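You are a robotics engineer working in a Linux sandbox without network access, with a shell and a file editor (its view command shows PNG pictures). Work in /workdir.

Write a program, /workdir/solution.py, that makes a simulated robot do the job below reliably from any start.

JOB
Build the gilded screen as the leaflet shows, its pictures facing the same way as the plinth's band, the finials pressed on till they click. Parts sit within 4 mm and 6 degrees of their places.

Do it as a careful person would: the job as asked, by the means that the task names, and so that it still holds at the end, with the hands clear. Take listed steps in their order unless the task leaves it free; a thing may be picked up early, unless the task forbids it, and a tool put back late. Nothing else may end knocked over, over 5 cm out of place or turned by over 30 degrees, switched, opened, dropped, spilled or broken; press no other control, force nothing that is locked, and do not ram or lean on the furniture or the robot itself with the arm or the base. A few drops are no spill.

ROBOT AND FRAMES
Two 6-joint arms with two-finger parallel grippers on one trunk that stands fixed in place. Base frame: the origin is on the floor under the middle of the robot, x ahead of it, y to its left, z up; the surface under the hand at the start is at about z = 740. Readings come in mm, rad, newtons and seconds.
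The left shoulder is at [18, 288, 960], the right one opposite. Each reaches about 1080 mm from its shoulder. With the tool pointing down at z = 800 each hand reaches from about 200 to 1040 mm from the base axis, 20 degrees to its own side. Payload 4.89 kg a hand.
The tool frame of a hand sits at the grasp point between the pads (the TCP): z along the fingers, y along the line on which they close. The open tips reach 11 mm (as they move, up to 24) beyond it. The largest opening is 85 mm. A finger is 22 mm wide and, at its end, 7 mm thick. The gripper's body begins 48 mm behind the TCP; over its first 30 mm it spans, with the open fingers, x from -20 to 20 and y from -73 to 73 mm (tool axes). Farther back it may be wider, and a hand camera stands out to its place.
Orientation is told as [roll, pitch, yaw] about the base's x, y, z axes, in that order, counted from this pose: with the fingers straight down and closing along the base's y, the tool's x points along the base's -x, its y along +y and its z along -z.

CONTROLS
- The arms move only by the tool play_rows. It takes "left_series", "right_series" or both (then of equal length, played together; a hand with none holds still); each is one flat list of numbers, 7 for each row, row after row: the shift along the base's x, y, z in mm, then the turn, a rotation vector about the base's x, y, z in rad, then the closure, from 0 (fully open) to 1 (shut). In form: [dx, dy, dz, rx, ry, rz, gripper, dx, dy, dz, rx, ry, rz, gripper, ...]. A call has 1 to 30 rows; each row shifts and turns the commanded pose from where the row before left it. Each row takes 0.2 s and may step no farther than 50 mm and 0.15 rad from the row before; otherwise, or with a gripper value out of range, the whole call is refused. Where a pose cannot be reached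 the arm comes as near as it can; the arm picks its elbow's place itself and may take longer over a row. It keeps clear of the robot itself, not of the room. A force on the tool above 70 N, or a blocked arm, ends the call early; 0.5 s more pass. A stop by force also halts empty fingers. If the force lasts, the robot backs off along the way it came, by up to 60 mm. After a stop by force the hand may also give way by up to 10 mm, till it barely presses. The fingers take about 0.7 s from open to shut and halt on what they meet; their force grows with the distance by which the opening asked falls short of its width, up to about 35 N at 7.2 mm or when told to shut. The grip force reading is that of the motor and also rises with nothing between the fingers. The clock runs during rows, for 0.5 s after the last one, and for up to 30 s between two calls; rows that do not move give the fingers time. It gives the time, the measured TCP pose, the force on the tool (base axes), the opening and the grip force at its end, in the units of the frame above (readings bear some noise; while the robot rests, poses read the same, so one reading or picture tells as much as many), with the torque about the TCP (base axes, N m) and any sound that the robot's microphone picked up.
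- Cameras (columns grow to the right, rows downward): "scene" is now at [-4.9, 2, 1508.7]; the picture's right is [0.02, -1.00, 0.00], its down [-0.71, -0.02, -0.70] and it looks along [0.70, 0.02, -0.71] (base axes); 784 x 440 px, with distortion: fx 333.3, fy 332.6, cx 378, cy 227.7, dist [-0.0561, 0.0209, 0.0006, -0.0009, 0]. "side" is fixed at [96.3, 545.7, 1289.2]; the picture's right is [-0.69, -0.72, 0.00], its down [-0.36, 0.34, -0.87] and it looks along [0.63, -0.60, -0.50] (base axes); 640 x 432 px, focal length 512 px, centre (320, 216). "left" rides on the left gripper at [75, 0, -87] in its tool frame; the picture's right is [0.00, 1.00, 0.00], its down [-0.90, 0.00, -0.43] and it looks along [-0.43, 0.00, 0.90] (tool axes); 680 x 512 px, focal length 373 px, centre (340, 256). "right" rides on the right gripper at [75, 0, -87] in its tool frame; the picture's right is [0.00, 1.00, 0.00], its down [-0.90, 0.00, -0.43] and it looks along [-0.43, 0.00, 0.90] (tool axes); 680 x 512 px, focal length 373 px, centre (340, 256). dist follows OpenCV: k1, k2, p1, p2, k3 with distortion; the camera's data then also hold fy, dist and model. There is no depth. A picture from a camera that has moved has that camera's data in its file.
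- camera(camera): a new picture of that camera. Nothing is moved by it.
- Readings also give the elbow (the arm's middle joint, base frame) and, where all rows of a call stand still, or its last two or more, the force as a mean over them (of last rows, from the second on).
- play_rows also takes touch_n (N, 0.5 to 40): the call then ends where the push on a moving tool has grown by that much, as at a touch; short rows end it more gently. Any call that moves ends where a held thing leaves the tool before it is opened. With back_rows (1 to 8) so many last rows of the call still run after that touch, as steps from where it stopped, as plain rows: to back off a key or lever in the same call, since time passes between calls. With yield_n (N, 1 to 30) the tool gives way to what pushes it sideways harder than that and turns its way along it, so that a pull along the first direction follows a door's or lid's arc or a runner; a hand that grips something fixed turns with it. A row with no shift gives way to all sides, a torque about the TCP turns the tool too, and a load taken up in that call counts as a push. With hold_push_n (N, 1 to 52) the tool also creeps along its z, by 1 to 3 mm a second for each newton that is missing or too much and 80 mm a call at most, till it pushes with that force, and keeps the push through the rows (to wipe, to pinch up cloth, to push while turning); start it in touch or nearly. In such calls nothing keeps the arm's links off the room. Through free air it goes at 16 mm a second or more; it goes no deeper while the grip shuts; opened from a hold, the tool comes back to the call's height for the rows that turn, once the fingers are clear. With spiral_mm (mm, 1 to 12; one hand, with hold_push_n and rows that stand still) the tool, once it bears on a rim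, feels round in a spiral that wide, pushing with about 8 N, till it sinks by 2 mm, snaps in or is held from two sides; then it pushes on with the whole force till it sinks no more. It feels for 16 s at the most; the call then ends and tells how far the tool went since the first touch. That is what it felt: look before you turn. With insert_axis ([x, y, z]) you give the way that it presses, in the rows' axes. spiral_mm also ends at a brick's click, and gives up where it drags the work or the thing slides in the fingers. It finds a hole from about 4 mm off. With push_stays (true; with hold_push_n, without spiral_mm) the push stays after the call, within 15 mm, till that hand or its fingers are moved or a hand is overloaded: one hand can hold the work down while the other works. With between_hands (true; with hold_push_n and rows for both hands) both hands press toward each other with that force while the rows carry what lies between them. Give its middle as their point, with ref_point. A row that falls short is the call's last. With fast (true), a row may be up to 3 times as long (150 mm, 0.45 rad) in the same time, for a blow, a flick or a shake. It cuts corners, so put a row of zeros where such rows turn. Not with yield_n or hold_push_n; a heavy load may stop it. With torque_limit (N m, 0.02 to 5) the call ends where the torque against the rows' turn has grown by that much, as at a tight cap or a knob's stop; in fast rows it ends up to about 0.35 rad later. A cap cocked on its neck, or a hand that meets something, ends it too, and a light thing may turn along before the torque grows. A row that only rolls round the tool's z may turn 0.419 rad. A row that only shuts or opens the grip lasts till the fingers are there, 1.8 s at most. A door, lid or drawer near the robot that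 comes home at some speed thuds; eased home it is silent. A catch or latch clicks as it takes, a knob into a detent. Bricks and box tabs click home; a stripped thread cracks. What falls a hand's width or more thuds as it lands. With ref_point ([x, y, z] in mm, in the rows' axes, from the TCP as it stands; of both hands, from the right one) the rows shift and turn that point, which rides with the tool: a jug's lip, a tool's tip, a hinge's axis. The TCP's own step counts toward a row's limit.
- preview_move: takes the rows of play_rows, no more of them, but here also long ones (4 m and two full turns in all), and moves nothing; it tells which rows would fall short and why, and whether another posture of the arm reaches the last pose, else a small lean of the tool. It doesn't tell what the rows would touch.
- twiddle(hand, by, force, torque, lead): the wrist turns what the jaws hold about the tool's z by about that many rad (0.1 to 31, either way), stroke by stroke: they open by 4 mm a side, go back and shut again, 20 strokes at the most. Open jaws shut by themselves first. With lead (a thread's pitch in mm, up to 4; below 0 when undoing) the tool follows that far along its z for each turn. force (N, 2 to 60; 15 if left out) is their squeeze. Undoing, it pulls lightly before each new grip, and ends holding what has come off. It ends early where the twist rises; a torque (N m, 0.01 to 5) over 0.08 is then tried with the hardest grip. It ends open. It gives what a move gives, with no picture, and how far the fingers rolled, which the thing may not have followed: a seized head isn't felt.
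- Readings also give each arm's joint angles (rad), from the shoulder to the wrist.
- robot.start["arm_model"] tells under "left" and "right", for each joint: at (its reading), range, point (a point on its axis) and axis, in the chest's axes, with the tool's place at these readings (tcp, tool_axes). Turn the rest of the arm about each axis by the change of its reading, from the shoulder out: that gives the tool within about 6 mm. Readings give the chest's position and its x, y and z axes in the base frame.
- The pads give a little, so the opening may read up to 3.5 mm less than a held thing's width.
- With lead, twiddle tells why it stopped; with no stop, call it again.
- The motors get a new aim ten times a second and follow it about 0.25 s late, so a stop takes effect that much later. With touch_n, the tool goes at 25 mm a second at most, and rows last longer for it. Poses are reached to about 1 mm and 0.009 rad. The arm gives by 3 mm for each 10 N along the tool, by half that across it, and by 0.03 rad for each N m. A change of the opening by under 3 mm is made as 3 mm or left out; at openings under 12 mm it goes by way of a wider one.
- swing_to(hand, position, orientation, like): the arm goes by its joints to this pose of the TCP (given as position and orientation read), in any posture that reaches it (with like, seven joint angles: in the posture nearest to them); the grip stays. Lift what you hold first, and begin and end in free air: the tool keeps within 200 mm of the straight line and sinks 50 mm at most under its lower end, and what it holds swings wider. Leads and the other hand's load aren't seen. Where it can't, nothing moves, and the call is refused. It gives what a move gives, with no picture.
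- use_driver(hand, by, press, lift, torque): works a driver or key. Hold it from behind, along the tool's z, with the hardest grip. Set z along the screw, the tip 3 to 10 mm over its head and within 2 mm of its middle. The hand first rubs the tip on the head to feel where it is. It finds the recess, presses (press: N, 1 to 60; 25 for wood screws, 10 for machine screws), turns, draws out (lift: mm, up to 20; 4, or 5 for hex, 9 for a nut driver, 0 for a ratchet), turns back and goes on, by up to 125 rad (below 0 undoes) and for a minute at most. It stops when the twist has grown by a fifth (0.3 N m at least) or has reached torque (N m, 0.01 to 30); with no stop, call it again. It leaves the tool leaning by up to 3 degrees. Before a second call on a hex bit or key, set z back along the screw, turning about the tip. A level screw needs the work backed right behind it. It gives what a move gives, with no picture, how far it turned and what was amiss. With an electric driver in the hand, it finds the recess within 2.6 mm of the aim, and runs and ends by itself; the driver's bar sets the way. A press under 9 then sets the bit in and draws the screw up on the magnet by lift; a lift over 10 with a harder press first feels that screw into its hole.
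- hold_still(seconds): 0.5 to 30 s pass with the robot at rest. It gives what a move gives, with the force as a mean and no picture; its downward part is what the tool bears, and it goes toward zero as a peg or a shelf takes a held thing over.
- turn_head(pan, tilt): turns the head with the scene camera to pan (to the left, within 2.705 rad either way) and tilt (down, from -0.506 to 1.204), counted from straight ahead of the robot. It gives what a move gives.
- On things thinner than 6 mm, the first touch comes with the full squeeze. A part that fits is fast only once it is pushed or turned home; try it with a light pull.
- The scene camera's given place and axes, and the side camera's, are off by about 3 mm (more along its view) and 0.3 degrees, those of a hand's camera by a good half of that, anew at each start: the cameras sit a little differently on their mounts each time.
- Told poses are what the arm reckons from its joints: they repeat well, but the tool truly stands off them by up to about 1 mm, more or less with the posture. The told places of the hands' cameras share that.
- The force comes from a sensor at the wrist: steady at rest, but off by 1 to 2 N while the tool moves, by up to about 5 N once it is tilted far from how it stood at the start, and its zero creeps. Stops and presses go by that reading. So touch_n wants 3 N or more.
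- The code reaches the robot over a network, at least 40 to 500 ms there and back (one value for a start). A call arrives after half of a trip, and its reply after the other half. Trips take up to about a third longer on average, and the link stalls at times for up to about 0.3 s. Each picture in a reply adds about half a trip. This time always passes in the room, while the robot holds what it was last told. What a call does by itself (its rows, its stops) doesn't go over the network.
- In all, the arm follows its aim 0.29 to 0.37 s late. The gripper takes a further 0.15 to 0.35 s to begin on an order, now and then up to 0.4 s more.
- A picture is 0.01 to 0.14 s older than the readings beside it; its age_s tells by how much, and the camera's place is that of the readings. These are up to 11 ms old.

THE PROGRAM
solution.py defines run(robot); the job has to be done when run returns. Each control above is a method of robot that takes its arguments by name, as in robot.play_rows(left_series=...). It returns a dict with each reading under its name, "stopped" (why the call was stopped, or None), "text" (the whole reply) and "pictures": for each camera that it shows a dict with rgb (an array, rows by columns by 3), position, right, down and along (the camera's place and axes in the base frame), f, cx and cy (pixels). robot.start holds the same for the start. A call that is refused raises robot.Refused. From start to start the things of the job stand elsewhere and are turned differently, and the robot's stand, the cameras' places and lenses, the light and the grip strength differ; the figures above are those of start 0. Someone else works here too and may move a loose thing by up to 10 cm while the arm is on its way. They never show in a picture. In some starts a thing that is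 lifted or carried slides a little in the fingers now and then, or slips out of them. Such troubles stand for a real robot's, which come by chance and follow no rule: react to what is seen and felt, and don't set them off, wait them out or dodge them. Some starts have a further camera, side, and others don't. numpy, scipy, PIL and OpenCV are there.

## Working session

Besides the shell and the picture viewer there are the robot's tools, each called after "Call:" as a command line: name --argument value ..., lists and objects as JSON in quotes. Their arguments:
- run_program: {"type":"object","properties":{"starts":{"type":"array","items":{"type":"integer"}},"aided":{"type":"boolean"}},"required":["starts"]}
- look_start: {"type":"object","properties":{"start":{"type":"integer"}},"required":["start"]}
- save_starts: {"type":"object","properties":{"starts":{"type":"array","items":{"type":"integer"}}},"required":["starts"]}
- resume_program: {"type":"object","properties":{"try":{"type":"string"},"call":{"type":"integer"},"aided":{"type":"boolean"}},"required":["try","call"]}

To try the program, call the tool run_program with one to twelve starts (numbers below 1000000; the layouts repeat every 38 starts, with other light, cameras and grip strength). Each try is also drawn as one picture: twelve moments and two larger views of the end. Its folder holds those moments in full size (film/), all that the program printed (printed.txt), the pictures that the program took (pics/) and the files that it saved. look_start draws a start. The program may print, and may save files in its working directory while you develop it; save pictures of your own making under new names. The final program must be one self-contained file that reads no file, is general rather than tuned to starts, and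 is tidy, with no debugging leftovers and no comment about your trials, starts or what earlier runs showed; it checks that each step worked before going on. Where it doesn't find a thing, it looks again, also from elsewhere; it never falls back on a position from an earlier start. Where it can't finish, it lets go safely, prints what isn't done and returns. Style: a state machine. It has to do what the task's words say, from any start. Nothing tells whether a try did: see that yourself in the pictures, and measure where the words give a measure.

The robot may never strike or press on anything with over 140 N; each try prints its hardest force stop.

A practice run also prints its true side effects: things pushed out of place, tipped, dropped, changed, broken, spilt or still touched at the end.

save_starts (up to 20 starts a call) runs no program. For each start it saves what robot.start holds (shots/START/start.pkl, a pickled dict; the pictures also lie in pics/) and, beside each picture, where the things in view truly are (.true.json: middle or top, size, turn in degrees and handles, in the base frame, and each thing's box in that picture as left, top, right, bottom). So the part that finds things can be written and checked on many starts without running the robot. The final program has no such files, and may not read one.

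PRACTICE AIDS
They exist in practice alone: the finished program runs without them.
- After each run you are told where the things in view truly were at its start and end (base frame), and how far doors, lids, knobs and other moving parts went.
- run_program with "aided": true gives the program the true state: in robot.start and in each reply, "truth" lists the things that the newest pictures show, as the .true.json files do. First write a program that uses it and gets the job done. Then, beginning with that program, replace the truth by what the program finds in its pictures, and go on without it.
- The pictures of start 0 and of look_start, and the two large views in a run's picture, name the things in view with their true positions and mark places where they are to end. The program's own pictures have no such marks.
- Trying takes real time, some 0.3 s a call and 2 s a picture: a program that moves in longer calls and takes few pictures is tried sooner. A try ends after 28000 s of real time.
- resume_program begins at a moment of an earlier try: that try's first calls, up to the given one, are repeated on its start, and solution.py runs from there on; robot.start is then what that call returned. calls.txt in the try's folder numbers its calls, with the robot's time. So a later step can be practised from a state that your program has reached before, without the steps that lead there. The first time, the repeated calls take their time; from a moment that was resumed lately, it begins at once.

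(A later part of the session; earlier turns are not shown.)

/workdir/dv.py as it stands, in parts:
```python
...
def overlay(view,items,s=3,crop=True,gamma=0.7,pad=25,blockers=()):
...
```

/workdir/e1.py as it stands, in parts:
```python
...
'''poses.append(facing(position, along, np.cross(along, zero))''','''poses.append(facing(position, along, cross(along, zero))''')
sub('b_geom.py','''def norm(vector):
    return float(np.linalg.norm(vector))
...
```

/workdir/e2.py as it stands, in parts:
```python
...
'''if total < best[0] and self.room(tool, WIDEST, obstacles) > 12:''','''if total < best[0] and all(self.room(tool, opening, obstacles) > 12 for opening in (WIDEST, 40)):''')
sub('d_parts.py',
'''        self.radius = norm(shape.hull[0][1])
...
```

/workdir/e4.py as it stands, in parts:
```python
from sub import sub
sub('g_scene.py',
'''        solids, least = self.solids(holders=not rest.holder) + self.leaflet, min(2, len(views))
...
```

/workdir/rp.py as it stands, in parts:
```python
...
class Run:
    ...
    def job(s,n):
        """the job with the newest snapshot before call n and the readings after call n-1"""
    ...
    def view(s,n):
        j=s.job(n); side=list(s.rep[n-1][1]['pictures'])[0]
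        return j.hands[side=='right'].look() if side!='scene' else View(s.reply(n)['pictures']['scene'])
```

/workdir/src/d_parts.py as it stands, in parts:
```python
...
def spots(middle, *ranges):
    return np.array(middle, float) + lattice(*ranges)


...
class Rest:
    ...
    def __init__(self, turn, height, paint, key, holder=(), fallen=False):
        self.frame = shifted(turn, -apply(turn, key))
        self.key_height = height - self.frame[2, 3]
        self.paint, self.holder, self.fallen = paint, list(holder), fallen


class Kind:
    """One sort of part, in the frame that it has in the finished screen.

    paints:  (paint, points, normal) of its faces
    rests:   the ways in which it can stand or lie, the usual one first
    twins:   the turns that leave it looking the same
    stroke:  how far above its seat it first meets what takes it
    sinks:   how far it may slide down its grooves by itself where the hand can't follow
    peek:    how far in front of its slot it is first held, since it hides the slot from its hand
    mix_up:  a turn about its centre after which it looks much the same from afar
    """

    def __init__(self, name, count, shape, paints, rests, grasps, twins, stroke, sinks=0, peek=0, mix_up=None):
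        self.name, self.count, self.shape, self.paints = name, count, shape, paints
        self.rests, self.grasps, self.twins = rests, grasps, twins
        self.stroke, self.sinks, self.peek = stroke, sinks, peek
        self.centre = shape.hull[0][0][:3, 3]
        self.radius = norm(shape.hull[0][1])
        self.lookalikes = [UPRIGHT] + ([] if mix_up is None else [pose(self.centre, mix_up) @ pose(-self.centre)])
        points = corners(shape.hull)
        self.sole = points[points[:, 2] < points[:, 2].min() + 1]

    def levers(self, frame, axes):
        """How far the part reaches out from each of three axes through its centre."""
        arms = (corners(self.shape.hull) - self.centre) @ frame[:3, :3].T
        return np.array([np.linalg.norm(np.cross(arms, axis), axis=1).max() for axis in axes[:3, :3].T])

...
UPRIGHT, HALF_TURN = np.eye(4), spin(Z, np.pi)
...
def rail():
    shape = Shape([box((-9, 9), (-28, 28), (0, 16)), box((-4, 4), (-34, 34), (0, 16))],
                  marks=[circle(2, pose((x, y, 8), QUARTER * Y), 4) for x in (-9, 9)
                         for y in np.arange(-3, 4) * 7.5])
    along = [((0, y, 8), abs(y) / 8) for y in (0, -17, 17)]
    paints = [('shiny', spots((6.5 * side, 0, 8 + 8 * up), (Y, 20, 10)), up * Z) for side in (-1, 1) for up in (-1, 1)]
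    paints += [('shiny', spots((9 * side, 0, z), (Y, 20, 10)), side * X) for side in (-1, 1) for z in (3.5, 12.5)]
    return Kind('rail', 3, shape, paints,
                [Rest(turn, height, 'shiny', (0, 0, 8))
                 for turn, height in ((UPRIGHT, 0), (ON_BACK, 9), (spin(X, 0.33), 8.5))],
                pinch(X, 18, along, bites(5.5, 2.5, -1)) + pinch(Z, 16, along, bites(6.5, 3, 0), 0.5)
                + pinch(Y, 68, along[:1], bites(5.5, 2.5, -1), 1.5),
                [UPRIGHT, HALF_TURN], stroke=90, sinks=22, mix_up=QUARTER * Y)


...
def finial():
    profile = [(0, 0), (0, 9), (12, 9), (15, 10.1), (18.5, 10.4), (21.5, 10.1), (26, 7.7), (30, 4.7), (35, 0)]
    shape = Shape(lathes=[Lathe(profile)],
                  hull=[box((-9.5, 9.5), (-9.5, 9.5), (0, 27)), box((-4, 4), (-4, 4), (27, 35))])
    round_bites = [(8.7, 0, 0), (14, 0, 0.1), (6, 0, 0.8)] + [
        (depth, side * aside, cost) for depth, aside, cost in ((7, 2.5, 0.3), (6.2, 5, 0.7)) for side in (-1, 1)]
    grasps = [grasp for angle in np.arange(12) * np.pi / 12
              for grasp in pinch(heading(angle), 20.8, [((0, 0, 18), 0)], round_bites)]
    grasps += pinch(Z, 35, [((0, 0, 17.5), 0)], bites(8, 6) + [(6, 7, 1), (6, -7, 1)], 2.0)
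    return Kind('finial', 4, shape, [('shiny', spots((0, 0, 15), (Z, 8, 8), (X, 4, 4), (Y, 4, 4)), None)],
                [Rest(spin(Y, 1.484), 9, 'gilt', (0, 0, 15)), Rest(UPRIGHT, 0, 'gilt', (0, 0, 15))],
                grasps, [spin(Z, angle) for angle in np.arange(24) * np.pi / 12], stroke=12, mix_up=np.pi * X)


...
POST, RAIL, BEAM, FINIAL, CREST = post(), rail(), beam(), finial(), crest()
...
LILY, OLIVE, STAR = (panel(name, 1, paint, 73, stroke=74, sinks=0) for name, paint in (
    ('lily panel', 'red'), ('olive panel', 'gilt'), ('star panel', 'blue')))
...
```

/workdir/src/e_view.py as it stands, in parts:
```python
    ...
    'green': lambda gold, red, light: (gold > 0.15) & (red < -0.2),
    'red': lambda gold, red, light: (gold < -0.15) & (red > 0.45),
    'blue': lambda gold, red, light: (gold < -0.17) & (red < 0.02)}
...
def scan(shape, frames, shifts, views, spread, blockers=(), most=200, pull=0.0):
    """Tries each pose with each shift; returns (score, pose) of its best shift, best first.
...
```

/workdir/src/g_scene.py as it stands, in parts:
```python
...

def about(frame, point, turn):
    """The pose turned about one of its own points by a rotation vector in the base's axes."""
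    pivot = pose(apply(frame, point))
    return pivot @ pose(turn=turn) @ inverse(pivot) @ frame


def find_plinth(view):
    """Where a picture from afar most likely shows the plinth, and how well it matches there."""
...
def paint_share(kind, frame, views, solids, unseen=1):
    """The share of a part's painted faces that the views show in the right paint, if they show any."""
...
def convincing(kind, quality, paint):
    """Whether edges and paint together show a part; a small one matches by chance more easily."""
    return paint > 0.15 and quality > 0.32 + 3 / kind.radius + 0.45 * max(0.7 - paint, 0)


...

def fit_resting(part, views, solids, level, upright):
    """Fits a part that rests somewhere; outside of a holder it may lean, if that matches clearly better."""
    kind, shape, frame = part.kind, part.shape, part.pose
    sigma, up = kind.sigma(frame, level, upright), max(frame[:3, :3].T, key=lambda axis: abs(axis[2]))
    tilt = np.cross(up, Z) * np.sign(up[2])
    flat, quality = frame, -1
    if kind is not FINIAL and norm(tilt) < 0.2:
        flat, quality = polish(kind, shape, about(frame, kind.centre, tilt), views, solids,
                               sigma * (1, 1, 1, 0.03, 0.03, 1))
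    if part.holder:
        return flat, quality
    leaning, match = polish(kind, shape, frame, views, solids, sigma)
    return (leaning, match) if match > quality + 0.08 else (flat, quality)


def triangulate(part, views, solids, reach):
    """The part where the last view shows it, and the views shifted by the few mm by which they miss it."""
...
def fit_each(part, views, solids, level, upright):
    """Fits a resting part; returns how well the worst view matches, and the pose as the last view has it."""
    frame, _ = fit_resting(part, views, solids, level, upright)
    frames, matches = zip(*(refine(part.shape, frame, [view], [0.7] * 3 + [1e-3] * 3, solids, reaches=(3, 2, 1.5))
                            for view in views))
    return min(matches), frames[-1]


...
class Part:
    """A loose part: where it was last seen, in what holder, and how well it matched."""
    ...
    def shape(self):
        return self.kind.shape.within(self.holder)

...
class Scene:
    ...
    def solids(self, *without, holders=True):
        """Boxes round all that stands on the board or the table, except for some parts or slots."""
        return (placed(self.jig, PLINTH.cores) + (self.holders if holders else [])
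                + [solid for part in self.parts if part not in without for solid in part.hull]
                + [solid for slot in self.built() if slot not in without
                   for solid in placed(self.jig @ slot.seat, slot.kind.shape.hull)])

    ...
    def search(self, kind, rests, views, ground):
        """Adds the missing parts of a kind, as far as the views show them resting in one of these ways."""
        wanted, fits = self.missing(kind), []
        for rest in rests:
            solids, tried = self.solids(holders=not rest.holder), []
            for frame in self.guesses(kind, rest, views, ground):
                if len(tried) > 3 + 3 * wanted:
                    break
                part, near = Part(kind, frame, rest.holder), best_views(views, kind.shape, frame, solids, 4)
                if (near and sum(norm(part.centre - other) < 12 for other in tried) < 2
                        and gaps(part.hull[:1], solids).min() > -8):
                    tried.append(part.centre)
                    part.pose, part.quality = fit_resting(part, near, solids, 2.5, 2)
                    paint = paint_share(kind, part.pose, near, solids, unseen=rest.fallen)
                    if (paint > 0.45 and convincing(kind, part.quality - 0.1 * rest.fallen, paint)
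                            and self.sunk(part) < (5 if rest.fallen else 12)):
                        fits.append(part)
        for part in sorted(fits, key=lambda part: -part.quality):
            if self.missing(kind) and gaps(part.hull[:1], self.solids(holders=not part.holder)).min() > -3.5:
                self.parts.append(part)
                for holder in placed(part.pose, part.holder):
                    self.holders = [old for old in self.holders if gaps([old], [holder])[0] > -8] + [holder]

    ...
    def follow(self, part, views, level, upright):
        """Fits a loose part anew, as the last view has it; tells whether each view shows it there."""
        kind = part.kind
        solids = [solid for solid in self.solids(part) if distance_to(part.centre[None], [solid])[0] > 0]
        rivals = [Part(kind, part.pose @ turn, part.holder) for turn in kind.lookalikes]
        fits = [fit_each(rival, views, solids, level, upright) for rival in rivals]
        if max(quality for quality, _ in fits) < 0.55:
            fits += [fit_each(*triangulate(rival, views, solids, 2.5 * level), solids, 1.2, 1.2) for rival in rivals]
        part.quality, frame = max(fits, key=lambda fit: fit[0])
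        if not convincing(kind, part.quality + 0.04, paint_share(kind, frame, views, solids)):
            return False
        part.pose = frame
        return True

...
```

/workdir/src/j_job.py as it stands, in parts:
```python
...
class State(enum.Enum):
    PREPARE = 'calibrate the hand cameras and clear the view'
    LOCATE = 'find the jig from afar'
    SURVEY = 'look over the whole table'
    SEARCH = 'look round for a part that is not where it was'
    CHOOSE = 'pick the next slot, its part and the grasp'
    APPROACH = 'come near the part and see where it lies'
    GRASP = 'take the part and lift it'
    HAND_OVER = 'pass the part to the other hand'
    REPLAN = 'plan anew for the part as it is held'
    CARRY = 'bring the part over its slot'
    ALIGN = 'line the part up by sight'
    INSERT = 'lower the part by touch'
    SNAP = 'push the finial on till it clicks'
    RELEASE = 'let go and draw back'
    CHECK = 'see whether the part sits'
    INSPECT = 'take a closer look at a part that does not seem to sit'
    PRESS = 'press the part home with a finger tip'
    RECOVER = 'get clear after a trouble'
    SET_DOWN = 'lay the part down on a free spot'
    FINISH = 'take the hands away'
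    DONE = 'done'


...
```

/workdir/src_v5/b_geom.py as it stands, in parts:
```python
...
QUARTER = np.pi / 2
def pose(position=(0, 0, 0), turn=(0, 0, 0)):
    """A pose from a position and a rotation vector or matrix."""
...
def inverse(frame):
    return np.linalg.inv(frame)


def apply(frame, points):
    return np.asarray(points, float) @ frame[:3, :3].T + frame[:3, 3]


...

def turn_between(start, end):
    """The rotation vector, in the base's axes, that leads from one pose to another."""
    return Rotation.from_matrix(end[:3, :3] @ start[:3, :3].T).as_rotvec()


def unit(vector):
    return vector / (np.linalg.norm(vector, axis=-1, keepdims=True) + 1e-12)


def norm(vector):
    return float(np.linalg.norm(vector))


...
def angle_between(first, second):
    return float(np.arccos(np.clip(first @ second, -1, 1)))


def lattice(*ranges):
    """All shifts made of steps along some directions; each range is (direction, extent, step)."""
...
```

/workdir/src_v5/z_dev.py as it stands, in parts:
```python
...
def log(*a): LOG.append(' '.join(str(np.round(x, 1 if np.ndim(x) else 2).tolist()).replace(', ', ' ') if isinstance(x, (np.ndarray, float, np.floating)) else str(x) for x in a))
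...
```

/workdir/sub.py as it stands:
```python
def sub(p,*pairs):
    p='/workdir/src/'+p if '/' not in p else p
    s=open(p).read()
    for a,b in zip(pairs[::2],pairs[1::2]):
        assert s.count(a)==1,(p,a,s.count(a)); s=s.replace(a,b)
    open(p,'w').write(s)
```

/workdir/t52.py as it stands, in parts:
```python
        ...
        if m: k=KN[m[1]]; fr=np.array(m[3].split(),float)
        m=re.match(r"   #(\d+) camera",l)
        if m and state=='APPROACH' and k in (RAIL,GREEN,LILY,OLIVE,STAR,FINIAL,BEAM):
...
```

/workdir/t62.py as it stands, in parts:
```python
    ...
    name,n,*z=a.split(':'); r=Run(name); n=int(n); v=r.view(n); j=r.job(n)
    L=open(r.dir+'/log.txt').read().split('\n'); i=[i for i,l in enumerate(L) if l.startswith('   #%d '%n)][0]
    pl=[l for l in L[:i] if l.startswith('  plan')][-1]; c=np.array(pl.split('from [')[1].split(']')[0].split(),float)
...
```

```bash
cd /workdir && export OMP_NUM_THREADS=1 && cat > e5.py <<'E'
from sub import sub
sub('g_scene.py','''                        fits.append(part)
        for part in sorted(fits, key=lambda part: -part.quality):''','''                        rough = scan(part.shape, [part.pose], lattice(), near, 2, solids)[0][0]
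                        fits.append((part.quality + rough, part))
        for _, part in sorted(fits, key=lambda fit: -fit[0]):''')
E
python e5.py; timeout 575 python t24.py $(cat v/all.txt) 2>&1 | sed 's/ [0-9]*MB//; s/ n15://' | cut -c1-170
```

```text
0 25s po q55 d1.8| gr q56 d2.1| li q43 d1.8| st q51 d1.5| ol q56 d0.9| cr q64 d3.6| be q66 d0.8| ra q55 d2.0| fi q52 d1.1|
1 24s po q57 d1.3| gr q69 d2.0| li q49 d2.6| st q58 d2.5| ol q65 d2.5| cr q66 d1.4| be q74 d1.9| ra q64 d2.1| fi q58 d1.0|
2 25s po q56 d2.3| gr q64 d1.4| li q43 d2.1| st q55 d2.0| ol q64 d1.7| cr q61 d0.5| be q61 d0.8| ra q45 d1.9| fi q59 d1.7|
3 25s po q62 d3.2| gr q57 d0.7| li q42 d2.1| st q50 d2.2| ol q59 d1.2| cr q62 d0.7| be q69 d0.4| ra q48 d2.8| fi q56 d2.9|
4 24s po q59 d2.3| gr q47 d1.5| li q46 d1.7| st q44 d0.7| ol q54 d1.2| cr q55 d1.0| be q59 d2.5| ra q64 d1.6| fi q51 d1.8|
5 23s po q50 d2.5| gr q66 d0.5| li q49 d1.5| st q59 d1.6| ol q67 d1.0| cr q66 d0.4| be q77 d0.4| ra q61 d1.8| fi q69 d0.4|
6 24s po q58 d1.1| gr q51 d1.4| li q38 d1.2| st q49 d1.5| ol q53 d0.4| cr q57 d0.6| be q64 d1.2| ra q67 d1.3| fi q71 d0.5|
7 26s po q54 d2.0| gr q55 d1.0| li q42 d1.5| st q51 d0.9| ol q57 d1.3| cr q55 d0.4| be q64 d0.4| ra q61 d2.4| fi q53 d2.5|
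8 28s po q61 d1.4| gr q67 d1.4| li q49 d0.5| st q59 d1.1| ol q66 d1.1| cr q74 d2.3| be q75 d2.2| ra q63 d1.9| fi q65 d3.8|
9 24s po q57 d0.9| gr q53 d0.6| li q43 d1.0| st q50 d1.3| ol q53 d0.9| cr q65 d2.3| be q74 d0.7| ra q66 d4.5| fi q70 d1.8|
10 30s po q68 d1.6| gr q66 d1.1| li q50 d1.2| st q56 d0.9| ol q68 d1.0| cr q69 d1.2| be q68 d0.5| ra q61 d1.4| fi q59 d0.3|
11 24s po q55 d2.5| gr q65 d1.0| li q49 d0.8| st q54 d0.9| ol q65 d0.8| cr q70 d3.0| be q69 d1.0| ra q46 d3.3| fi q54 d1.3|
12 26s po q57 d2.0| gr q67 d1.0| li q52 d1.6| st q58 d1.7| ol q66 d1.7| cr q62 d1.0| be q55 d1.9| ra q57 d0.9| fi q66 d8.0|
13 23s po q52 d3.3| gr q70 d0.6| li q55 d1.4| st q59 d1.1| ol q63 d1.1| cr q66 d2.1| be q56 d1.6| ra q49 d2.2| fi q64 d6.4|
14 24s po q50 d3.0| gr q75 d1.1| li q54 d1.6| st q59 d1.2| ol q72 d1.5| cr q73 d2.3| be q75 d1.0| ra q64 d2.3| fi q60 d0.3|
15 26s po q57 d0.7| gr q64 d0.6| li q48 d1.2| st q54 d1.5| ol q67 d1.1| cr q69 d2.2| be q72 d0.9| ra q67 d1.3| fi q74 d0.6|
16 25s po q58 d2.4| gr q67 d0.6| li q47 d0.8| st q59 d0.9| ol q67 d0.8| cr q65 d0.6| be q69 d0.5| ra q57 d10.1| fi q55 d1.4|
17 24s po q62 d2.1| gr q58 d1.0| li q43 d1.5| st q50 d1.1| ol q57 d1.1| cr q64 d3.2| be q60 d2.2| ra q55 d3.3| fi q63 d2.5|
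18 26s po q50 d2.7| gr q64 d2.7| li q52 d3.3| st q54 d2.9| ol q62 d2.5| cr q65 d3.1| be q47 d3.5| ra q57 d2.3| fi q50 d3.1|
19 24s po q56 d1.5| gr q65 d1.7| li q52 d2.0| st q55 d2.1| ol q61 d2.3| cr q67 d1.8| be q53 d3.1| ra q56 d3.0| fi q59 d3.4|
20 23s po q53 d2.2| gr q70 d1.7| li q56 d1.9| st q62 d2.3| ol q65 d2.3| cr q67 d1.7| be q60 d1.8| ra q54 d1.6| fi q75 d2.1|
21 24s po q62 d1.6| gr q77 d0.6| li q62 d1.2| st q67 d1.4| ol q71 d1.0| cr q73 d1.7| be q70 d0.7| ra q57 d2.6| fi q57 d1.6|
22 30s po q63 d2.4| gr q71 d1.0| li q51 d0.8| st q58 d1.0| ol q66 d0.8| cr q71 d0.9| be q65 d1.3| ra q56 d1.9| fi q56 d1.9|
23 26s po q58 d3.3| gr q61 d1.2| li q44 d1.6| st q48 d1.5| ol q61 d1.2| cr q62 d2.1| be q61 d1.1| ra q57 d4.7| fi q58 d1.7|
24 29s po q55 d2.2| gr q67 d2.0| li q49 d1.9| st q56 d2.2| ol q63 d2.2| cr q67 d1.6| be q69 d1.8| ra q53 d1.8| fi q48 d2.0|
25 26s po q51 d1.6| gr q56 d4.7| li q49 d4.8| st q51 d4.7| ol q58 d4.8| cr q60 d4.8| be q61 d1.1| ra q58 d7.1| fi q57 d0.6|
26 28s po q61 d1.2| gr q67 d1.0| li q50 d2.1| st q55 d2.0| ol q66 d1.5| cr q66 d0.4| be q74 d0.9| ra q64 d1.8| fi q71 d1.5|
27 28s po q61 d1.3| gr q69 d1.2| li q60 d1.8| st q64 d1.5| ol q67 d1.6| cr q67 d0.6| be q82 d1.1| ra q53 d2.0| fi q62 d4.9|
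28 25s po q66 d2.8| gr q75 d0.6| li q65 d0.9| st q68 d1.2| ol q69 d1.0| cr q73 d0.9| be q50 d2.6| ra q62 d4.1| fi q70 d2.0|
29 24s po q49 d1.5| gr q75 d1.0| li q57 d0.8| st q66 d1.0| ol q71 d1.1| cr q73 d0.9| be q69 d1.6| ra q55 d2.9| fi q71 d1.9|
30 22s po q53 d2.2| gr q71 d1.5| li q58 d1.5| st q63 d1.7| ol q70 d1.8| cr q69 d1.8| be q49 d1.3| ra q61 d1.9| fi q59 d0.7|
31 24s po q45 d5.6| gr q75 d2.9| li q60 d2.9| st q65 d3.1| ol q67 d2.7| cr q74 d3.5| be q51 d2.0| ra q46 d3.2| fi q69 d1.8|
32 26s po q44 d10.0| gr q67 d8.8| li q47 d8.3| st q55 d9.3| ol q62 d8.9| cr q72 d7.2| be q74 d6.6| ra q44 d8.9| fi q70 d8.7|
33 25s po q56 d1.1| gr q66 d2.6| li q52 d2.9| st q59 d2.7| ol q62 d2.4| cr q72 d3.4| be q53 d2.4| ra q52 d1.9| fi q60 d1.0|
34 24s po q53 d1.9| gr q72 d1.1| li q53 d1.0| st q55 d1.0| ol q72 d1.3| cr q74 d2.1| be q70 d1.5| ra q64 d1.7| fi q72 d0.8|
35 27s po q56 d2.0| gr q67 d1.7| li q56 d1.9| st q63 d1.8| ol q67 d1.7| cr q66 d1.5| be q80 d1.7| ra q64 d1.6| fi q68 d1.5|
```

```bash
cd /workdir && export OMP_NUM_THREADS=1 && cat > e5.py <<'E'
from sub import sub
sub('g_scene.py',"convincing(kind, part.quality - 0.1 * rest.fallen, paint)","convincing(kind, part.quality - rest.doubt, paint)")
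sub('d_parts.py',"        self.paint, self.holder, self.fallen = paint, list(holder), fallen\n","        self.paint, self.holder, self.fallen = paint, list(holder), fallen\n        self.doubt = 0.1 if fallen else -0.05 if holder else 0\n")
E
python e5.py; cat > t68.py <<'E'
"""replay APPROACH follows"""
from rp import *
import re
def cases(r):
    out=[]; state=None; plan=None
    for l in open(r.dir+'/log.txt'):
        if l[0].isupper():
            state=l.split()[0]
            if state=='APPROACH': out.append([plan,[],[]])
        m=re.match(r'  plan (.*) (-?[\d.]+) cost .*? from \[(.*?)\]',l)
        if m: plan=(m[1],np.array(m[3].split(),float))
        if state=='APPROACH':
            m=re.match(r'   #(\d+) camera',l)
            if m: out[-1][1].append(int(m[1]))
            if l.startswith('  follow'): out[-1][2].append(('True' in l,float(l.split(' q ')[1].split()[0])))
    return [c for c in out if c[1]]
def go(name):
    r=Run(name); out=''; Q={}
    for (kn,c),cams,old in cases(r):
        if len(sys.argv)>1 and os.environ.get('K') and kn not in os.environ['K'].split(','): continue
        s=r.job(cams[0]).scene; p=min((p for p in s.parts if p.kind.name==kn),key=lambda p:norm(apply(inverse(s.jig),p.centre)-c)); V=[]; res=[]; f0=p.pose; t=time.time()
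        for n in cams:
            V.append(r.view(n)); ok=s.follow(p,V,1.2 if len(V)>1 else 3,1.2); res.append((ok,round(float(p.quality),2)))
            if not ok: break
        turn=np.degrees(angle_between(f0[:3,2],p.pose[:3,2]))
        if not all(o for o,_ in res+old) or turn>30 or res[-1][1]<.46: out+=f"\n   {kn} {cams} {c.round()} old {old} new {res} turn {turn:.0f} moved {norm(apply(f0,p.kind.centre)-p.centre):.1f} {time.time()-t:.0f}s"
        elif ok: Q.setdefault(kn[:2],[]).append(res[-1][1])
    return name+' '+' '.join(f'{k}{min(v):.2f}' for k,v in Q.items())+out.replace('np.','').replace('True','T').replace('False','F')
from multiprocessing import Pool
cv2.setNumThreads(1)
for o in Pool(2).imap(go,sys.argv[1:]): print(o,flush=True)
E
timeout 575 python t68.py 018_start{21,22,23,24,26,27,58,63} 017_start{11,12,14,17} 016_start{6,7}
```

```text
018_start21 po0.57 gr0.58 ra0.55 li0.68 st0.54
   lily panel [377] [ 147. -389.  -36.] old [(F, 0.37)] new [(T, 0.37)] turn 0 moved 19.0 1s
   star panel [419, 422] [  40. -245.   11.] old [(T, 0.64), (T, 0.64)] new [(F, 0.64)] turn 0 moved 0.0 0s
018_start22 po0.61 gr0.66 ra0.57 li0.66
   rail [343, 347] [  2. 206. -23.] old [(T, 0.55), (T, 0.53)] new [(T, 0.56), (T, 0.55)] turn 180 moved 1.9 2s
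   star panel [402, 405] [  39. -245.   11.] old [(T, 0.68), (T, 0.64)] new [(F, 0.68)] turn 0 moved 0.0 0s
018_start23 po0.55 gr0.57 ra0.54
   rail [304, 308] [143. 394. -25.] old [(T, 0.69), (F, 0.13)] new [(T, 0.69), (T, 0.55)] turn 4 moved 3.8 1s
   rail [396, 399] [143. 393. -25.] old [(T, 0.66), (F, 0.14)] new [(T, 0.66), (T, 0.55)] turn 3 moved 4.8 1s
018_start24 po0.57 gr0.64 ra0.54
018_start26 po0.59 gr0.63 ra0.60 li0.63 ol0.65
   olive panel [495] [ 120. -388.  -36.] old [(F, 0.32)] new [(T, 0.47)] turn 1 moved 7.7 1s
018_start27 po0.62 gr0.71 ra0.54 li0.69 ol0.76 be0.70 fi0.62
   rail [350, 352] [-86. 156. -22.] old [(T, 0.49), (T, 0.45)] new [(T, 0.56), (T, 0.47)] turn 90 moved 0.2 2s
   olive panel [563] [  88. -179.   10.] old [(F, 0.3)] new [(F, 0.3)] turn 0 moved 0.0 1s
   star panel [650] [  40. -246.   11.] old [(F, 0.61)] new [(F, 0.61)] turn 0 moved 0.0 0s
   star panel [694, 698] [  91. -245.   10.] old [(T, 0.89), (T, 0.74)] new [(T, 0.44), (T, 0.37)] turn 9 moved 6.7 1s
   finial [929] [-191.  284.  -31.] old [(T, 0.67)] new [(T, 0.67)] turn 37 moved 10.2 0s
   finial [931, 934] [-184.  277.  -30.] old [(T, 0.46), (T, 0.38)] new [(T, 0.75), (T, 0.74)] turn 53 moved 3.7 3s
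   finial [946, 949] [-186.  276.  -29.] old [(T, 0.62), (F, 0.22)] new [(T, 0.62), (F, 0.33)] turn 3 moved 0.5 1s
   finial [1131, 1134] [-131.   50.  -18.] old [(T, 0.8), (F, 0.15)] new [(T, 0.8), (F, 0.17)] turn 1 moved 0.7 1s
018_start58 po0.60 gr0.64 ra0.53 li0.68 ol0.71
   star panel [417] [  39. -245.   11.] old [(F, 0.49)] new [(F, 0.51)] turn 0 moved 0.0 1s
018_start63 po0.55 gr0.52 ra0.47 li0.51 ol0.62 st0.60 be0.74 fi0.55 cr0.65
   rail [313, 316] [-84. 224. -22.] old [(T, 0.55), (T, 0.54)] new [(T, 0.59), (T, 0.48)] turn 180 moved 0.9 4s
   star panel [429] [  42. -246.   10.] old [(F, 0.52)] new [(F, 0.53)] turn 0 moved 0.0 0s
017_start11 po0.48 gr0.64 ra0.51 li0.59 ol0.71 st0.59 be0.72 fi0.49 cr0.71
017_start12 po0.61 gr0.65 ra0.58 li0.65 ol0.70 st0.64 be0.78 fi0.53 cr0.74
017_start14 po0.60 gr0.61
   green panel [522, 526] [48. 74. 29.] old [(T, 0.61), (F, 0.38)] new [(F, 0.1)] turn 0 moved 0.0 0s
017_start17 po0.62 gr0.56
016_start6 po0.59 gr0.47 ra0.60 li0.53 ol0.59 st0.52
016_start7 po0.58 gr0.56 ra0.51
   post [96, 98] [ 80. 249.  60.] old [(T, 0.69), (F, 0.22)] new [(T, 0.69), (F, 0.33)] turn 0 moved 3.0 1s
   rail [354] [-98. 224. -24.] old [(F, 0.33)] new [(F, 0.67)] turn 0 moved 0.0 2s
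   rail [615] [-284. -226.  -24.] old [(F, 0.33)] new [(F, 0.39)] turn 0 moved 0.0 2s
```

```bash
cd /workdir && export OMP_NUM_THREADS=1 && cat > e5.py <<'E'
from sub import sub
sub('e_view.py',"    'red': lambda","    'ruby': lambda gold, red, light: red > 0.25,\n    'red': lambda")
sub('d_parts.py',"    return Kind('rail', 3,","    paints += [('ruby', spots((9 * side, 0, 8), (Y, 22.5, 7.5)), side * X) for side in (-1, 1)]\n    return Kind('rail', 3,",
"        self.lookalikes = [UPRIGHT] + ([] if mix_up is None else [pose(self.centre, mix_up) @ pose(-self.centre)])\n","",
"        self.stroke, self.sinks, self.peek = stroke, sinks, peek\n","        self.stroke, self.sinks, self.peek, self.mix_up = stroke, sinks, peek, mix_up\n",
"    def levers(self","""    def lookalikes(self, frame):
        \"\"\"A pose and the one that it may have been mistaken for, the latter as upright as can be.\"\"\"
        if self.mix_up is None:
            return [frame]
        turned = [frame @ pose(self.centre, side * self.mix_up) @ pose(-self.centre) for side in (-1, 1)]
        return [frame, max(turned, key=lambda other: other[2, 2])]

    def levers(self""")
sub('g_scene.py',"Part(kind, part.pose @ turn, part.holder) for turn in kind.lookalikes]","Part(kind, frame, part.holder) for frame in kind.lookalikes(part.pose)]",
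"fits.append((part.quality + rough, part))","fits.append((part.quality + rough + 0.5 * paint, part))",
"""        part.quality, frame = max(fits, key=lambda fit: fit[0])
        if not convincing(kind, part.quality + 0.04, paint_share(kind, frame, views, solids)):
""","""        fits = [(quality, paint_share(kind, frame, views, solids), frame) for quality, frame in fits]
        part.quality, paint, frame = max(fits, key=lambda fit: fit[0] + 0.5 * fit[1])
        if not convincing(kind, part.quality + 0.04, paint):
""")
E
python e5.py; cat > t69.py <<'E'
from rp import *
exec(open('t68.py').read().split('def go')[0])
def go(name):
    r=Run(name); out=name
    for (kn,c),cams,old in cases(r):
        if kn!='rail': continue
        s=r.job(cams[0]).scene; p=min((p for p in s.parts if p.kind.name==kn),key=lambda p:norm(apply(inverse(s.jig),p.centre)-c)); V=[r.view(n) for n in cams]; so=s.solids(p)
        out+=f'\n  {cams} up{p.pose[2,2]:.0f}'
        for W in (V[:1],V):
            out+=' |'
            for f in RAIL.lookalikes(p.pose):
                q,F=fit_each(Part(RAIL,f),W,so,3,1.2); out+=f' q{q:.2f} p{paint_share(RAIL,F,W,so):.2f}'
    return out
from multiprocessing import Pool
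for o in Pool(2).imap(go,sys.argv[1:]): print(o,flush=True)
E
python t69.py 018_start{21,22,23,24,26,27,58,63} 017_start{11,12} 016_start{6,7}; python t62.py 018_start27:694 018_start27:698 018_start27:949 016_start7:96 016_start7:98 016_start7:354
```

```text
018_start21
  [284, 287] up1 | q0.57 p0.89 q0.39 p0.74 | q0.63 p1.00 q0.28 p0.68
  [317, 320] up1 | q0.56 p0.96 q0.43 p0.74 | q0.55 p0.97 q0.29 p0.57
  [347, 350] up1 | q0.62 p1.00 q0.47 p0.74 | q0.50 p1.00 q0.42 p0.68
018_start22
  [282, 285] up1 | q0.59 p1.00 q0.44 p0.70 | q0.57 p1.00 q0.37 p0.61
  [313, 316] up1 | q0.58 p1.00 q0.58 p0.74 | q0.58 p1.00 q0.37 p0.68
  [343, 347] up1 | q0.55 p1.00 q0.55 p0.74 | q0.60 p1.00 q0.35 p0.68
018_start23
  [273, 276] up1 | q0.59 p1.00 q0.36 p0.59 | q0.54 p1.00 q0.32 p0.59
  [304, 308] up1 | q0.69 p0.96 q0.50 p0.59 | q0.17 p0.86 q0.24 p0.61
  [396, 399] up1 | q0.66 p1.00 q0.48 p0.74 | q0.37 p1.00 q0.34 p0.68
  [414, 417] up1 | q0.65 p1.00 q0.45 p0.74 | q0.52 p1.00 q0.34 p0.68
018_start24
  [286, 289] up1 | q0.57 p1.00 q0.49 p0.56 | q0.64 p1.00 q0.38 p0.50
  [316, 319] up1 | q0.66 p1.00 q0.48 p0.74 | q0.56 p1.00 q0.39 p0.68
  [455, 458] up1 | q0.58 p1.00 q0.35 p0.59 | q0.56 p0.97 q0.32 p0.62
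018_start26
  [272, 275] up1 | q0.57 p1.00 q0.44 p0.74 | q0.61 p1.00 q0.30 p0.57
  [303, 306] up1 | q0.63 p0.93 q0.52 p0.67 | q0.60 p1.00 q0.33 p0.52
  [333, 335] up1 | q0.64 p1.00 q0.50 p0.59 | q0.60 p0.92 q0.40 p0.66
  [341, 343] up1 | q0.64 p1.00 q0.43 p0.59 | q0.61 p0.73 q0.44 p0.57
  [438, 441] up1 | q0.56 p0.96 q0.44 p0.74 | q0.55 p1.00 q0.33 p0.68
018_start27
  [282, 285] up1 | q0.71 p0.93 q0.57 p0.70 | q0.49 p0.92 q0.41 p0.55
  [319, 322] up1 | q0.65 p0.63 q0.46 p0.37 | q0.65 p0.73 q0.30 p0.45
  [350, 352] up-0 | q0.49 p0.59 q0.58 p1.00 | q0.45 p0.68 q0.49 p1.00
  [493, 495] up-0 | q0.64 p0.67 q0.55 p0.73 | q0.54 p1.00 q0.42 p0.63
018_start58
  [284, 287] up1 | q0.60 p0.96 q0.45 p0.70 | q0.57 p0.97 q0.32 p0.64
  [316, 319] up1 | q0.64 p1.00 q0.52 p0.74 | q0.54 p1.00 q0.40 p0.68
  [345, 347] up0 | q0.68 p1.00 q0.40 p1.00 | q0.52 p1.00 q0.50 p0.59
018_start63
  [313, 316] up1 | q0.55 p1.00 q0.53 p0.74 | q0.54 p1.00 q0.28 p0.68
  [350, 353] up-0 | q0.59 p1.00 q0.35 p1.00 | q0.47 p0.93 q0.34 p0.73
  [392] up1 | q0.51 p1.00 q0.41 p0.59 | q0.51 p1.00 q0.41 p0.59
  [394] up1 | q0.65 p0.93 q0.46 p0.70 | q0.65 p0.93 q0.46 p0.70
  [396, 399] up1 | q0.62 p0.60 q0.36 p0.58 | q0.59 p0.75 q0.38 p0.60
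017_start11
  [286, 289] up1 | q0.55 p1.00 q0.46 p0.70 | q0.50 p1.00 q0.30 p0.68
  [317, 320] up1 | q0.65 p0.81 q0.50 p0.56 | q0.59 p0.86 q0.26 p0.52
  [350] up1 | q0.53 p0.74 q0.39 p0.59 | q0.53 p0.74 q0.39 p0.59
  [354, 359] up1 | q0.59 p1.00 q0.38 p0.59 | q0.55 p0.70 q0.29 p0.52
  [383, 386] up1 | q0.71 p0.81 q0.52 p0.70 | q0.51 p1.00 q0.39 p0.68
017_start12
  [277, 280] up1 | q0.58 p1.00 q0.43 p0.74 | q0.58 p1.00 q0.27 p0.68
  [309, 313] up1 | q0.62 p0.81 q0.56 p0.52 | q0.61 p0.86 q0.30 p0.64
  [342, 345] up1 | q0.58 p1.00 q0.55 p0.63 | q0.58 p1.00 q0.31 p0.52
016_start6
  [352, 354] up1 | q0.74 p0.63 q0.54 p0.37 | q0.71 p0.73 q0.23 p0.45
  [385, 387] up1 | q0.64 p1.00 q0.46 p0.74 | q0.68 p1.00 q0.31 p0.68
  [414, 416] up1 | q0.63 p1.00 q0.53 p0.74 | q0.66 p1.00 q0.38 p0.68
016_start7
  [354] up1 | q0.31 p0.26 q0.27 p0.33 | q0.31 p0.26 q0.27 p0.33
  [439, 442] up1 | q0.54 p1.00 q0.52 p0.74 | q0.51 p1.00 q0.36 p0.68
  [470, 473] up1 | q0.63 p1.00 q0.45 p0.59 | q0.60 p1.00 q0.31 p0.59
  [615] up1 | q0.22 p0.59 q0.24 p0.52 | q0.22 p0.59 q0.24 p0.52
```

View /workdir/v/o.png

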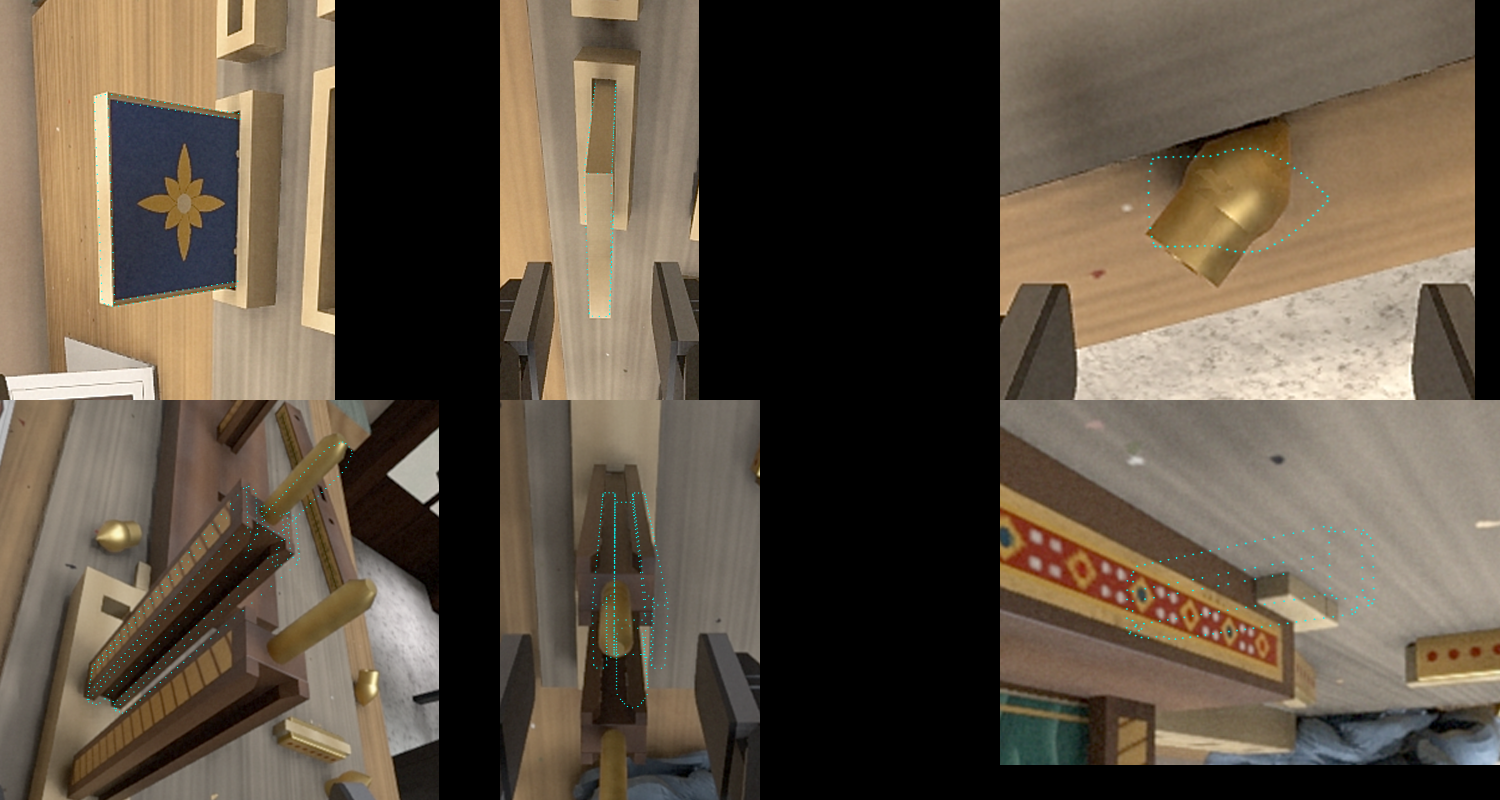

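```bash
cd /workdir && export OMP_NUM_THREADS=1 && cat > e5.py <<'E'
from sub import sub
sub('d_parts.py',", mix_up=QUARTER * Y)",")",", mix_up=np.pi * X)",")",", mix_up=None):","):",
"    mix_up:  a turn about its centre after which it looks much the same from afar\n","",
"self.peek, self.mix_up = stroke, sinks, peek, mix_up","self.peek = stroke, sinks, peek")
s=open('src/d_parts.py').read(); a=s.index("    def lookalikes"); b=s.index("    def levers")
s=s[:a]+'''    def lookalikes(self, frame):
        """A pose and those that look much the same from afar."""
        if self is FINIAL:
            return [about(frame, self.centre, turn * np.pi / 4 * Z) for turn in range(8)]
        if self is RAIL:
            rolled = [about(frame, self.centre, side * QUARTER * frame[:3, 1]) for side in (-1, 1)]
            return [frame, max(rolled, key=lambda other: other[2, 2])]
        return [frame]

'''+s[b:]
open('src/d_parts.py','w').write(s)
ab='''def about(frame, point, turn):
    """The pose turned about one of its own points by a rotation vector in the base's axes."""
    pivot = pose(apply(frame, point))
    return pivot @ pose(turn=turn) @ inverse(pivot) @ frame


'''
sub('g_scene.py',ab,"",
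"            fits += [fit_each(*triangulate(rival, views, solids, 2.5 * level), solids, 1.2, 1.2) for rival in rivals]\n",
"""            fits += [fit_each(*triangulate(Part(kind, frame, part.holder), views, solids, 2.5 * level), solids, 1.2, 1.2)
                     for _, frame in sorted(fits, key=lambda fit: -fit[0])[:2]]
""")
sub('b_geom.py',"def turn_between",ab+"def turn_between")
E
python e5.py; cat > t63.py <<'E'
from rp import *
for name,ns,k,c in (('018_start27',(694,698),STAR,(91,-245,10)),('016_start7',(96,98),POST,(80,249,60)),('018_start27',(946,949),FINIAL,(-186,276,-29))):
    r=Run(name); j=r.job(ns[0]); s=j.scene
    p=min([p for p in s.parts if p.kind is k],key=lambda p:norm(apply(inverse(s.jig),p.centre)-c)); V=[r.view(n) for n in ns]
    show=lambda f:(apply(inverse(s.jig)@f,k.centre).round(1).tolist(),np.degrees(Rotation.from_matrix((inverse(s.jig)@f)[:3,:3]).as_euler('xyz')).round(1).tolist())
    print(show(p.pose),len(p.holder))
    for v in V:
        f,q=fit_resting(p,[v],[],3,3); print('  single',show(f),q,unit(p.centre-v.eye).round(2))
    for W,l in ((V[:1],3),(V,1.2)): t=time.time(); print('  ',s.follow(p,W,l,1.2),show(p.pose),p.quality,time.time()-t)
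E
python t63.py
```

```text
([91.1, -244.9, 10.1], [-0.5, -9.5, 0.1]) 1
  single ([90.8, -244.7, 11.8], [-0.0, -0.1, -0.3]) 0.44329785108850617 [ 0.85  0.01 -0.53]
  single ([85.7, -252.8, 6.3], [-0.0, -0.1, -0.2]) 0.3669394819747585 [ 0.16  0.6  -0.78]
   True ([91.1, -244.6, 11.6], [-0.0, -0.0, -0.3]) 0.4412763543090642 0.2599670886993408
   True ([84.6, -245.5, 10.5], [0.0, -0.0, -0.1]) 0.36937220796028364 0.18931937217712402
([80.5, 249.0, 59.8], [-0.0, -0.0, 180.0]) 1
  single ([83.0, 247.3, 60.0], [0.0, 0.0, -179.8]) 0.6910371624765062 [-0.37 -0.64 -0.68]
  single ([85.1, 236.8, 65.0], [0.0, -0.0, 177.0]) 0.3589532687130802 [-0.02  0.37 -0.93]
   True ([83.0, 247.3, 60.1], [0.0, 0.0, -179.8]) 0.6943085400300405 0.05539703369140625
   False ([83.0, 247.3, 60.1], [0.0, 0.0, -179.8]) 0.3767795715986132 0.28112220764160156
([-185.5, 275.9, -29.4], [34.7, 85.6, -70.5]) 0
  single ([-186.4, 275.6, -28.7], [115.8, 86.9, 10.5]) 0.6365356315965933 [ 0.71  0.2  -0.68]
  single ([-183.2, 276.4, -30.7], [19.6, 82.7, -76.0]) 0.32197676569078104 [-0.59  0.19 -0.79]
   True ([-185.9, 275.9, -29.2], [46.9, 86.2, -60.8]) 0.6218776477835534 0.44611263275146484
   False ([-185.9, 275.9, -29.2], [46.9, 86.2, -60.8]) 0.3823188004513111 1.11531400680542
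```

```bash
cd /workdir && export OMP_NUM_THREADS=1 && cat > e5.py <<'E'
from sub import sub
sub('g_scene.py','''def fit_resting(part, views, solids, level, upright):
    """Fits a part that rests somewhere; outside of a holder it may lean, if that matches clearly better."""''',
'''def fit_resting(part, views, solids, level, upright, may_lean=True):
    """Fits a part that rests somewhere; it is taken to lean only if that matches clearly better."""''',
"    if part.holder:\n        return flat, quality","    if not may_lean:\n        return flat, quality",
"fit_resting(part, near, solids, 2.5, 2)","fit_resting(part, near, solids, 2.5, 2, may_lean=not rest.holder)")
E
python e5.py; cat >> t63.py <<'E'
ims=[]
for v in V:
    fs=sorted([fit_resting(Part(k,f),[v],[],4,4) for f in k.lookalikes(p.pose)],key=lambda x:-x[1])
    print([(apply(inverse(s.jig),apply(f,k.centre)).round().tolist(),f[:3,2].round(2).tolist(),round(q,2)) for f,q in fs[:3]])
    for f,q in fs[:2]:
        im=overlay(v,[(k.shape,f)],s=4,pad=25); c=min(330/im.shape[0],380/im.shape[1]); im=cv2.resize(im,None,fx=c,fy=c); ims.append(np.pad(im,((0,330-im.shape[0]),(0,380-im.shape[1]),(0,0))))
cv2.imwrite('v/o.png',np.hstack(ims))
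E
python t63.py
```

```text
([91.1, -244.9, 10.1], [-0.5, -9.5, 0.1]) 1
  single ([91.1, -244.9, 11.2], [0.1, -11.3, 0.1]) 0.8909303801100785 [ 0.85  0.01 -0.53]
  single ([90.2, -248.0, 13.3], [-1.0, -10.1, -0.4]) 0.7812336973790129 [ 0.16  0.6  -0.78]
   True ([91.1, -244.9, 11.3], [0.1, -11.6, 0.1]) 0.8926888799195083 0.07328653335571289
   True ([90.7, -245.3, 11.2], [0.2, -9.9, -0.3]) 0.7368358342946462 0.05452322959899902
([80.5, 249.0, 59.8], [-0.0, -0.0, 180.0]) 1
  single ([83.0, 247.3, 60.0], [0.0, 0.0, -179.8]) 0.6910371624765062 [-0.37 -0.64 -0.68]
  single ([85.1, 236.8, 65.0], [0.0, -0.0, 177.0]) 0.3589532687130802 [-0.02  0.37 -0.93]
   True ([83.0, 247.3, 60.1], [0.0, 0.0, -179.8]) 0.6943085400300405 0.11762547492980957
   False ([83.0, 247.3, 60.1], [0.0, 0.0, -179.8]) 0.4171632546600796 0.6444692611694336
([-185.5, 275.9, -29.4], [34.7, 85.6, -70.5]) 0
  single ([-186.4, 275.6, -28.7], [115.8, 86.9, 10.5]) 0.6365356315965933 [ 0.71  0.2  -0.68]
  single ([-183.2, 276.4, -30.7], [19.6, 82.7, -76.0]) 0.32197676569078104 [-0.59  0.19 -0.79]
   True ([-185.9, 275.9, -29.2], [46.9, 86.2, -60.8]) 0.6218776477835534 0.47649621963500977
   False ([-185.9, 275.9, -29.2], [46.9, 86.2, -60.8]) 0.3823188004513111 1.1497864723205566
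[([-187.0, 276.0, -29.0], [-0.27, -0.96, -0.02], np.float64(0.64)), ([-179.0, 284.0, -38.0], [0.9, 0.42, 0.1], np.float64(0.46)), ([-190.0, 280.0, -26.0], [-0.98, -0.2, 0.07], np.float64(0.43))]
[([-186.0, 275.0, -29.0], [0.69, -0.73, 0.02], np.float64(0.61)), ([-185.0, 275.0, -29.0], [0.69, -0.72, 0.04], np.float64(0.6)), ([-195.0, 283.0, -42.0], [-0.96, 0.26, 0.1], np.float64(0.37))]
```

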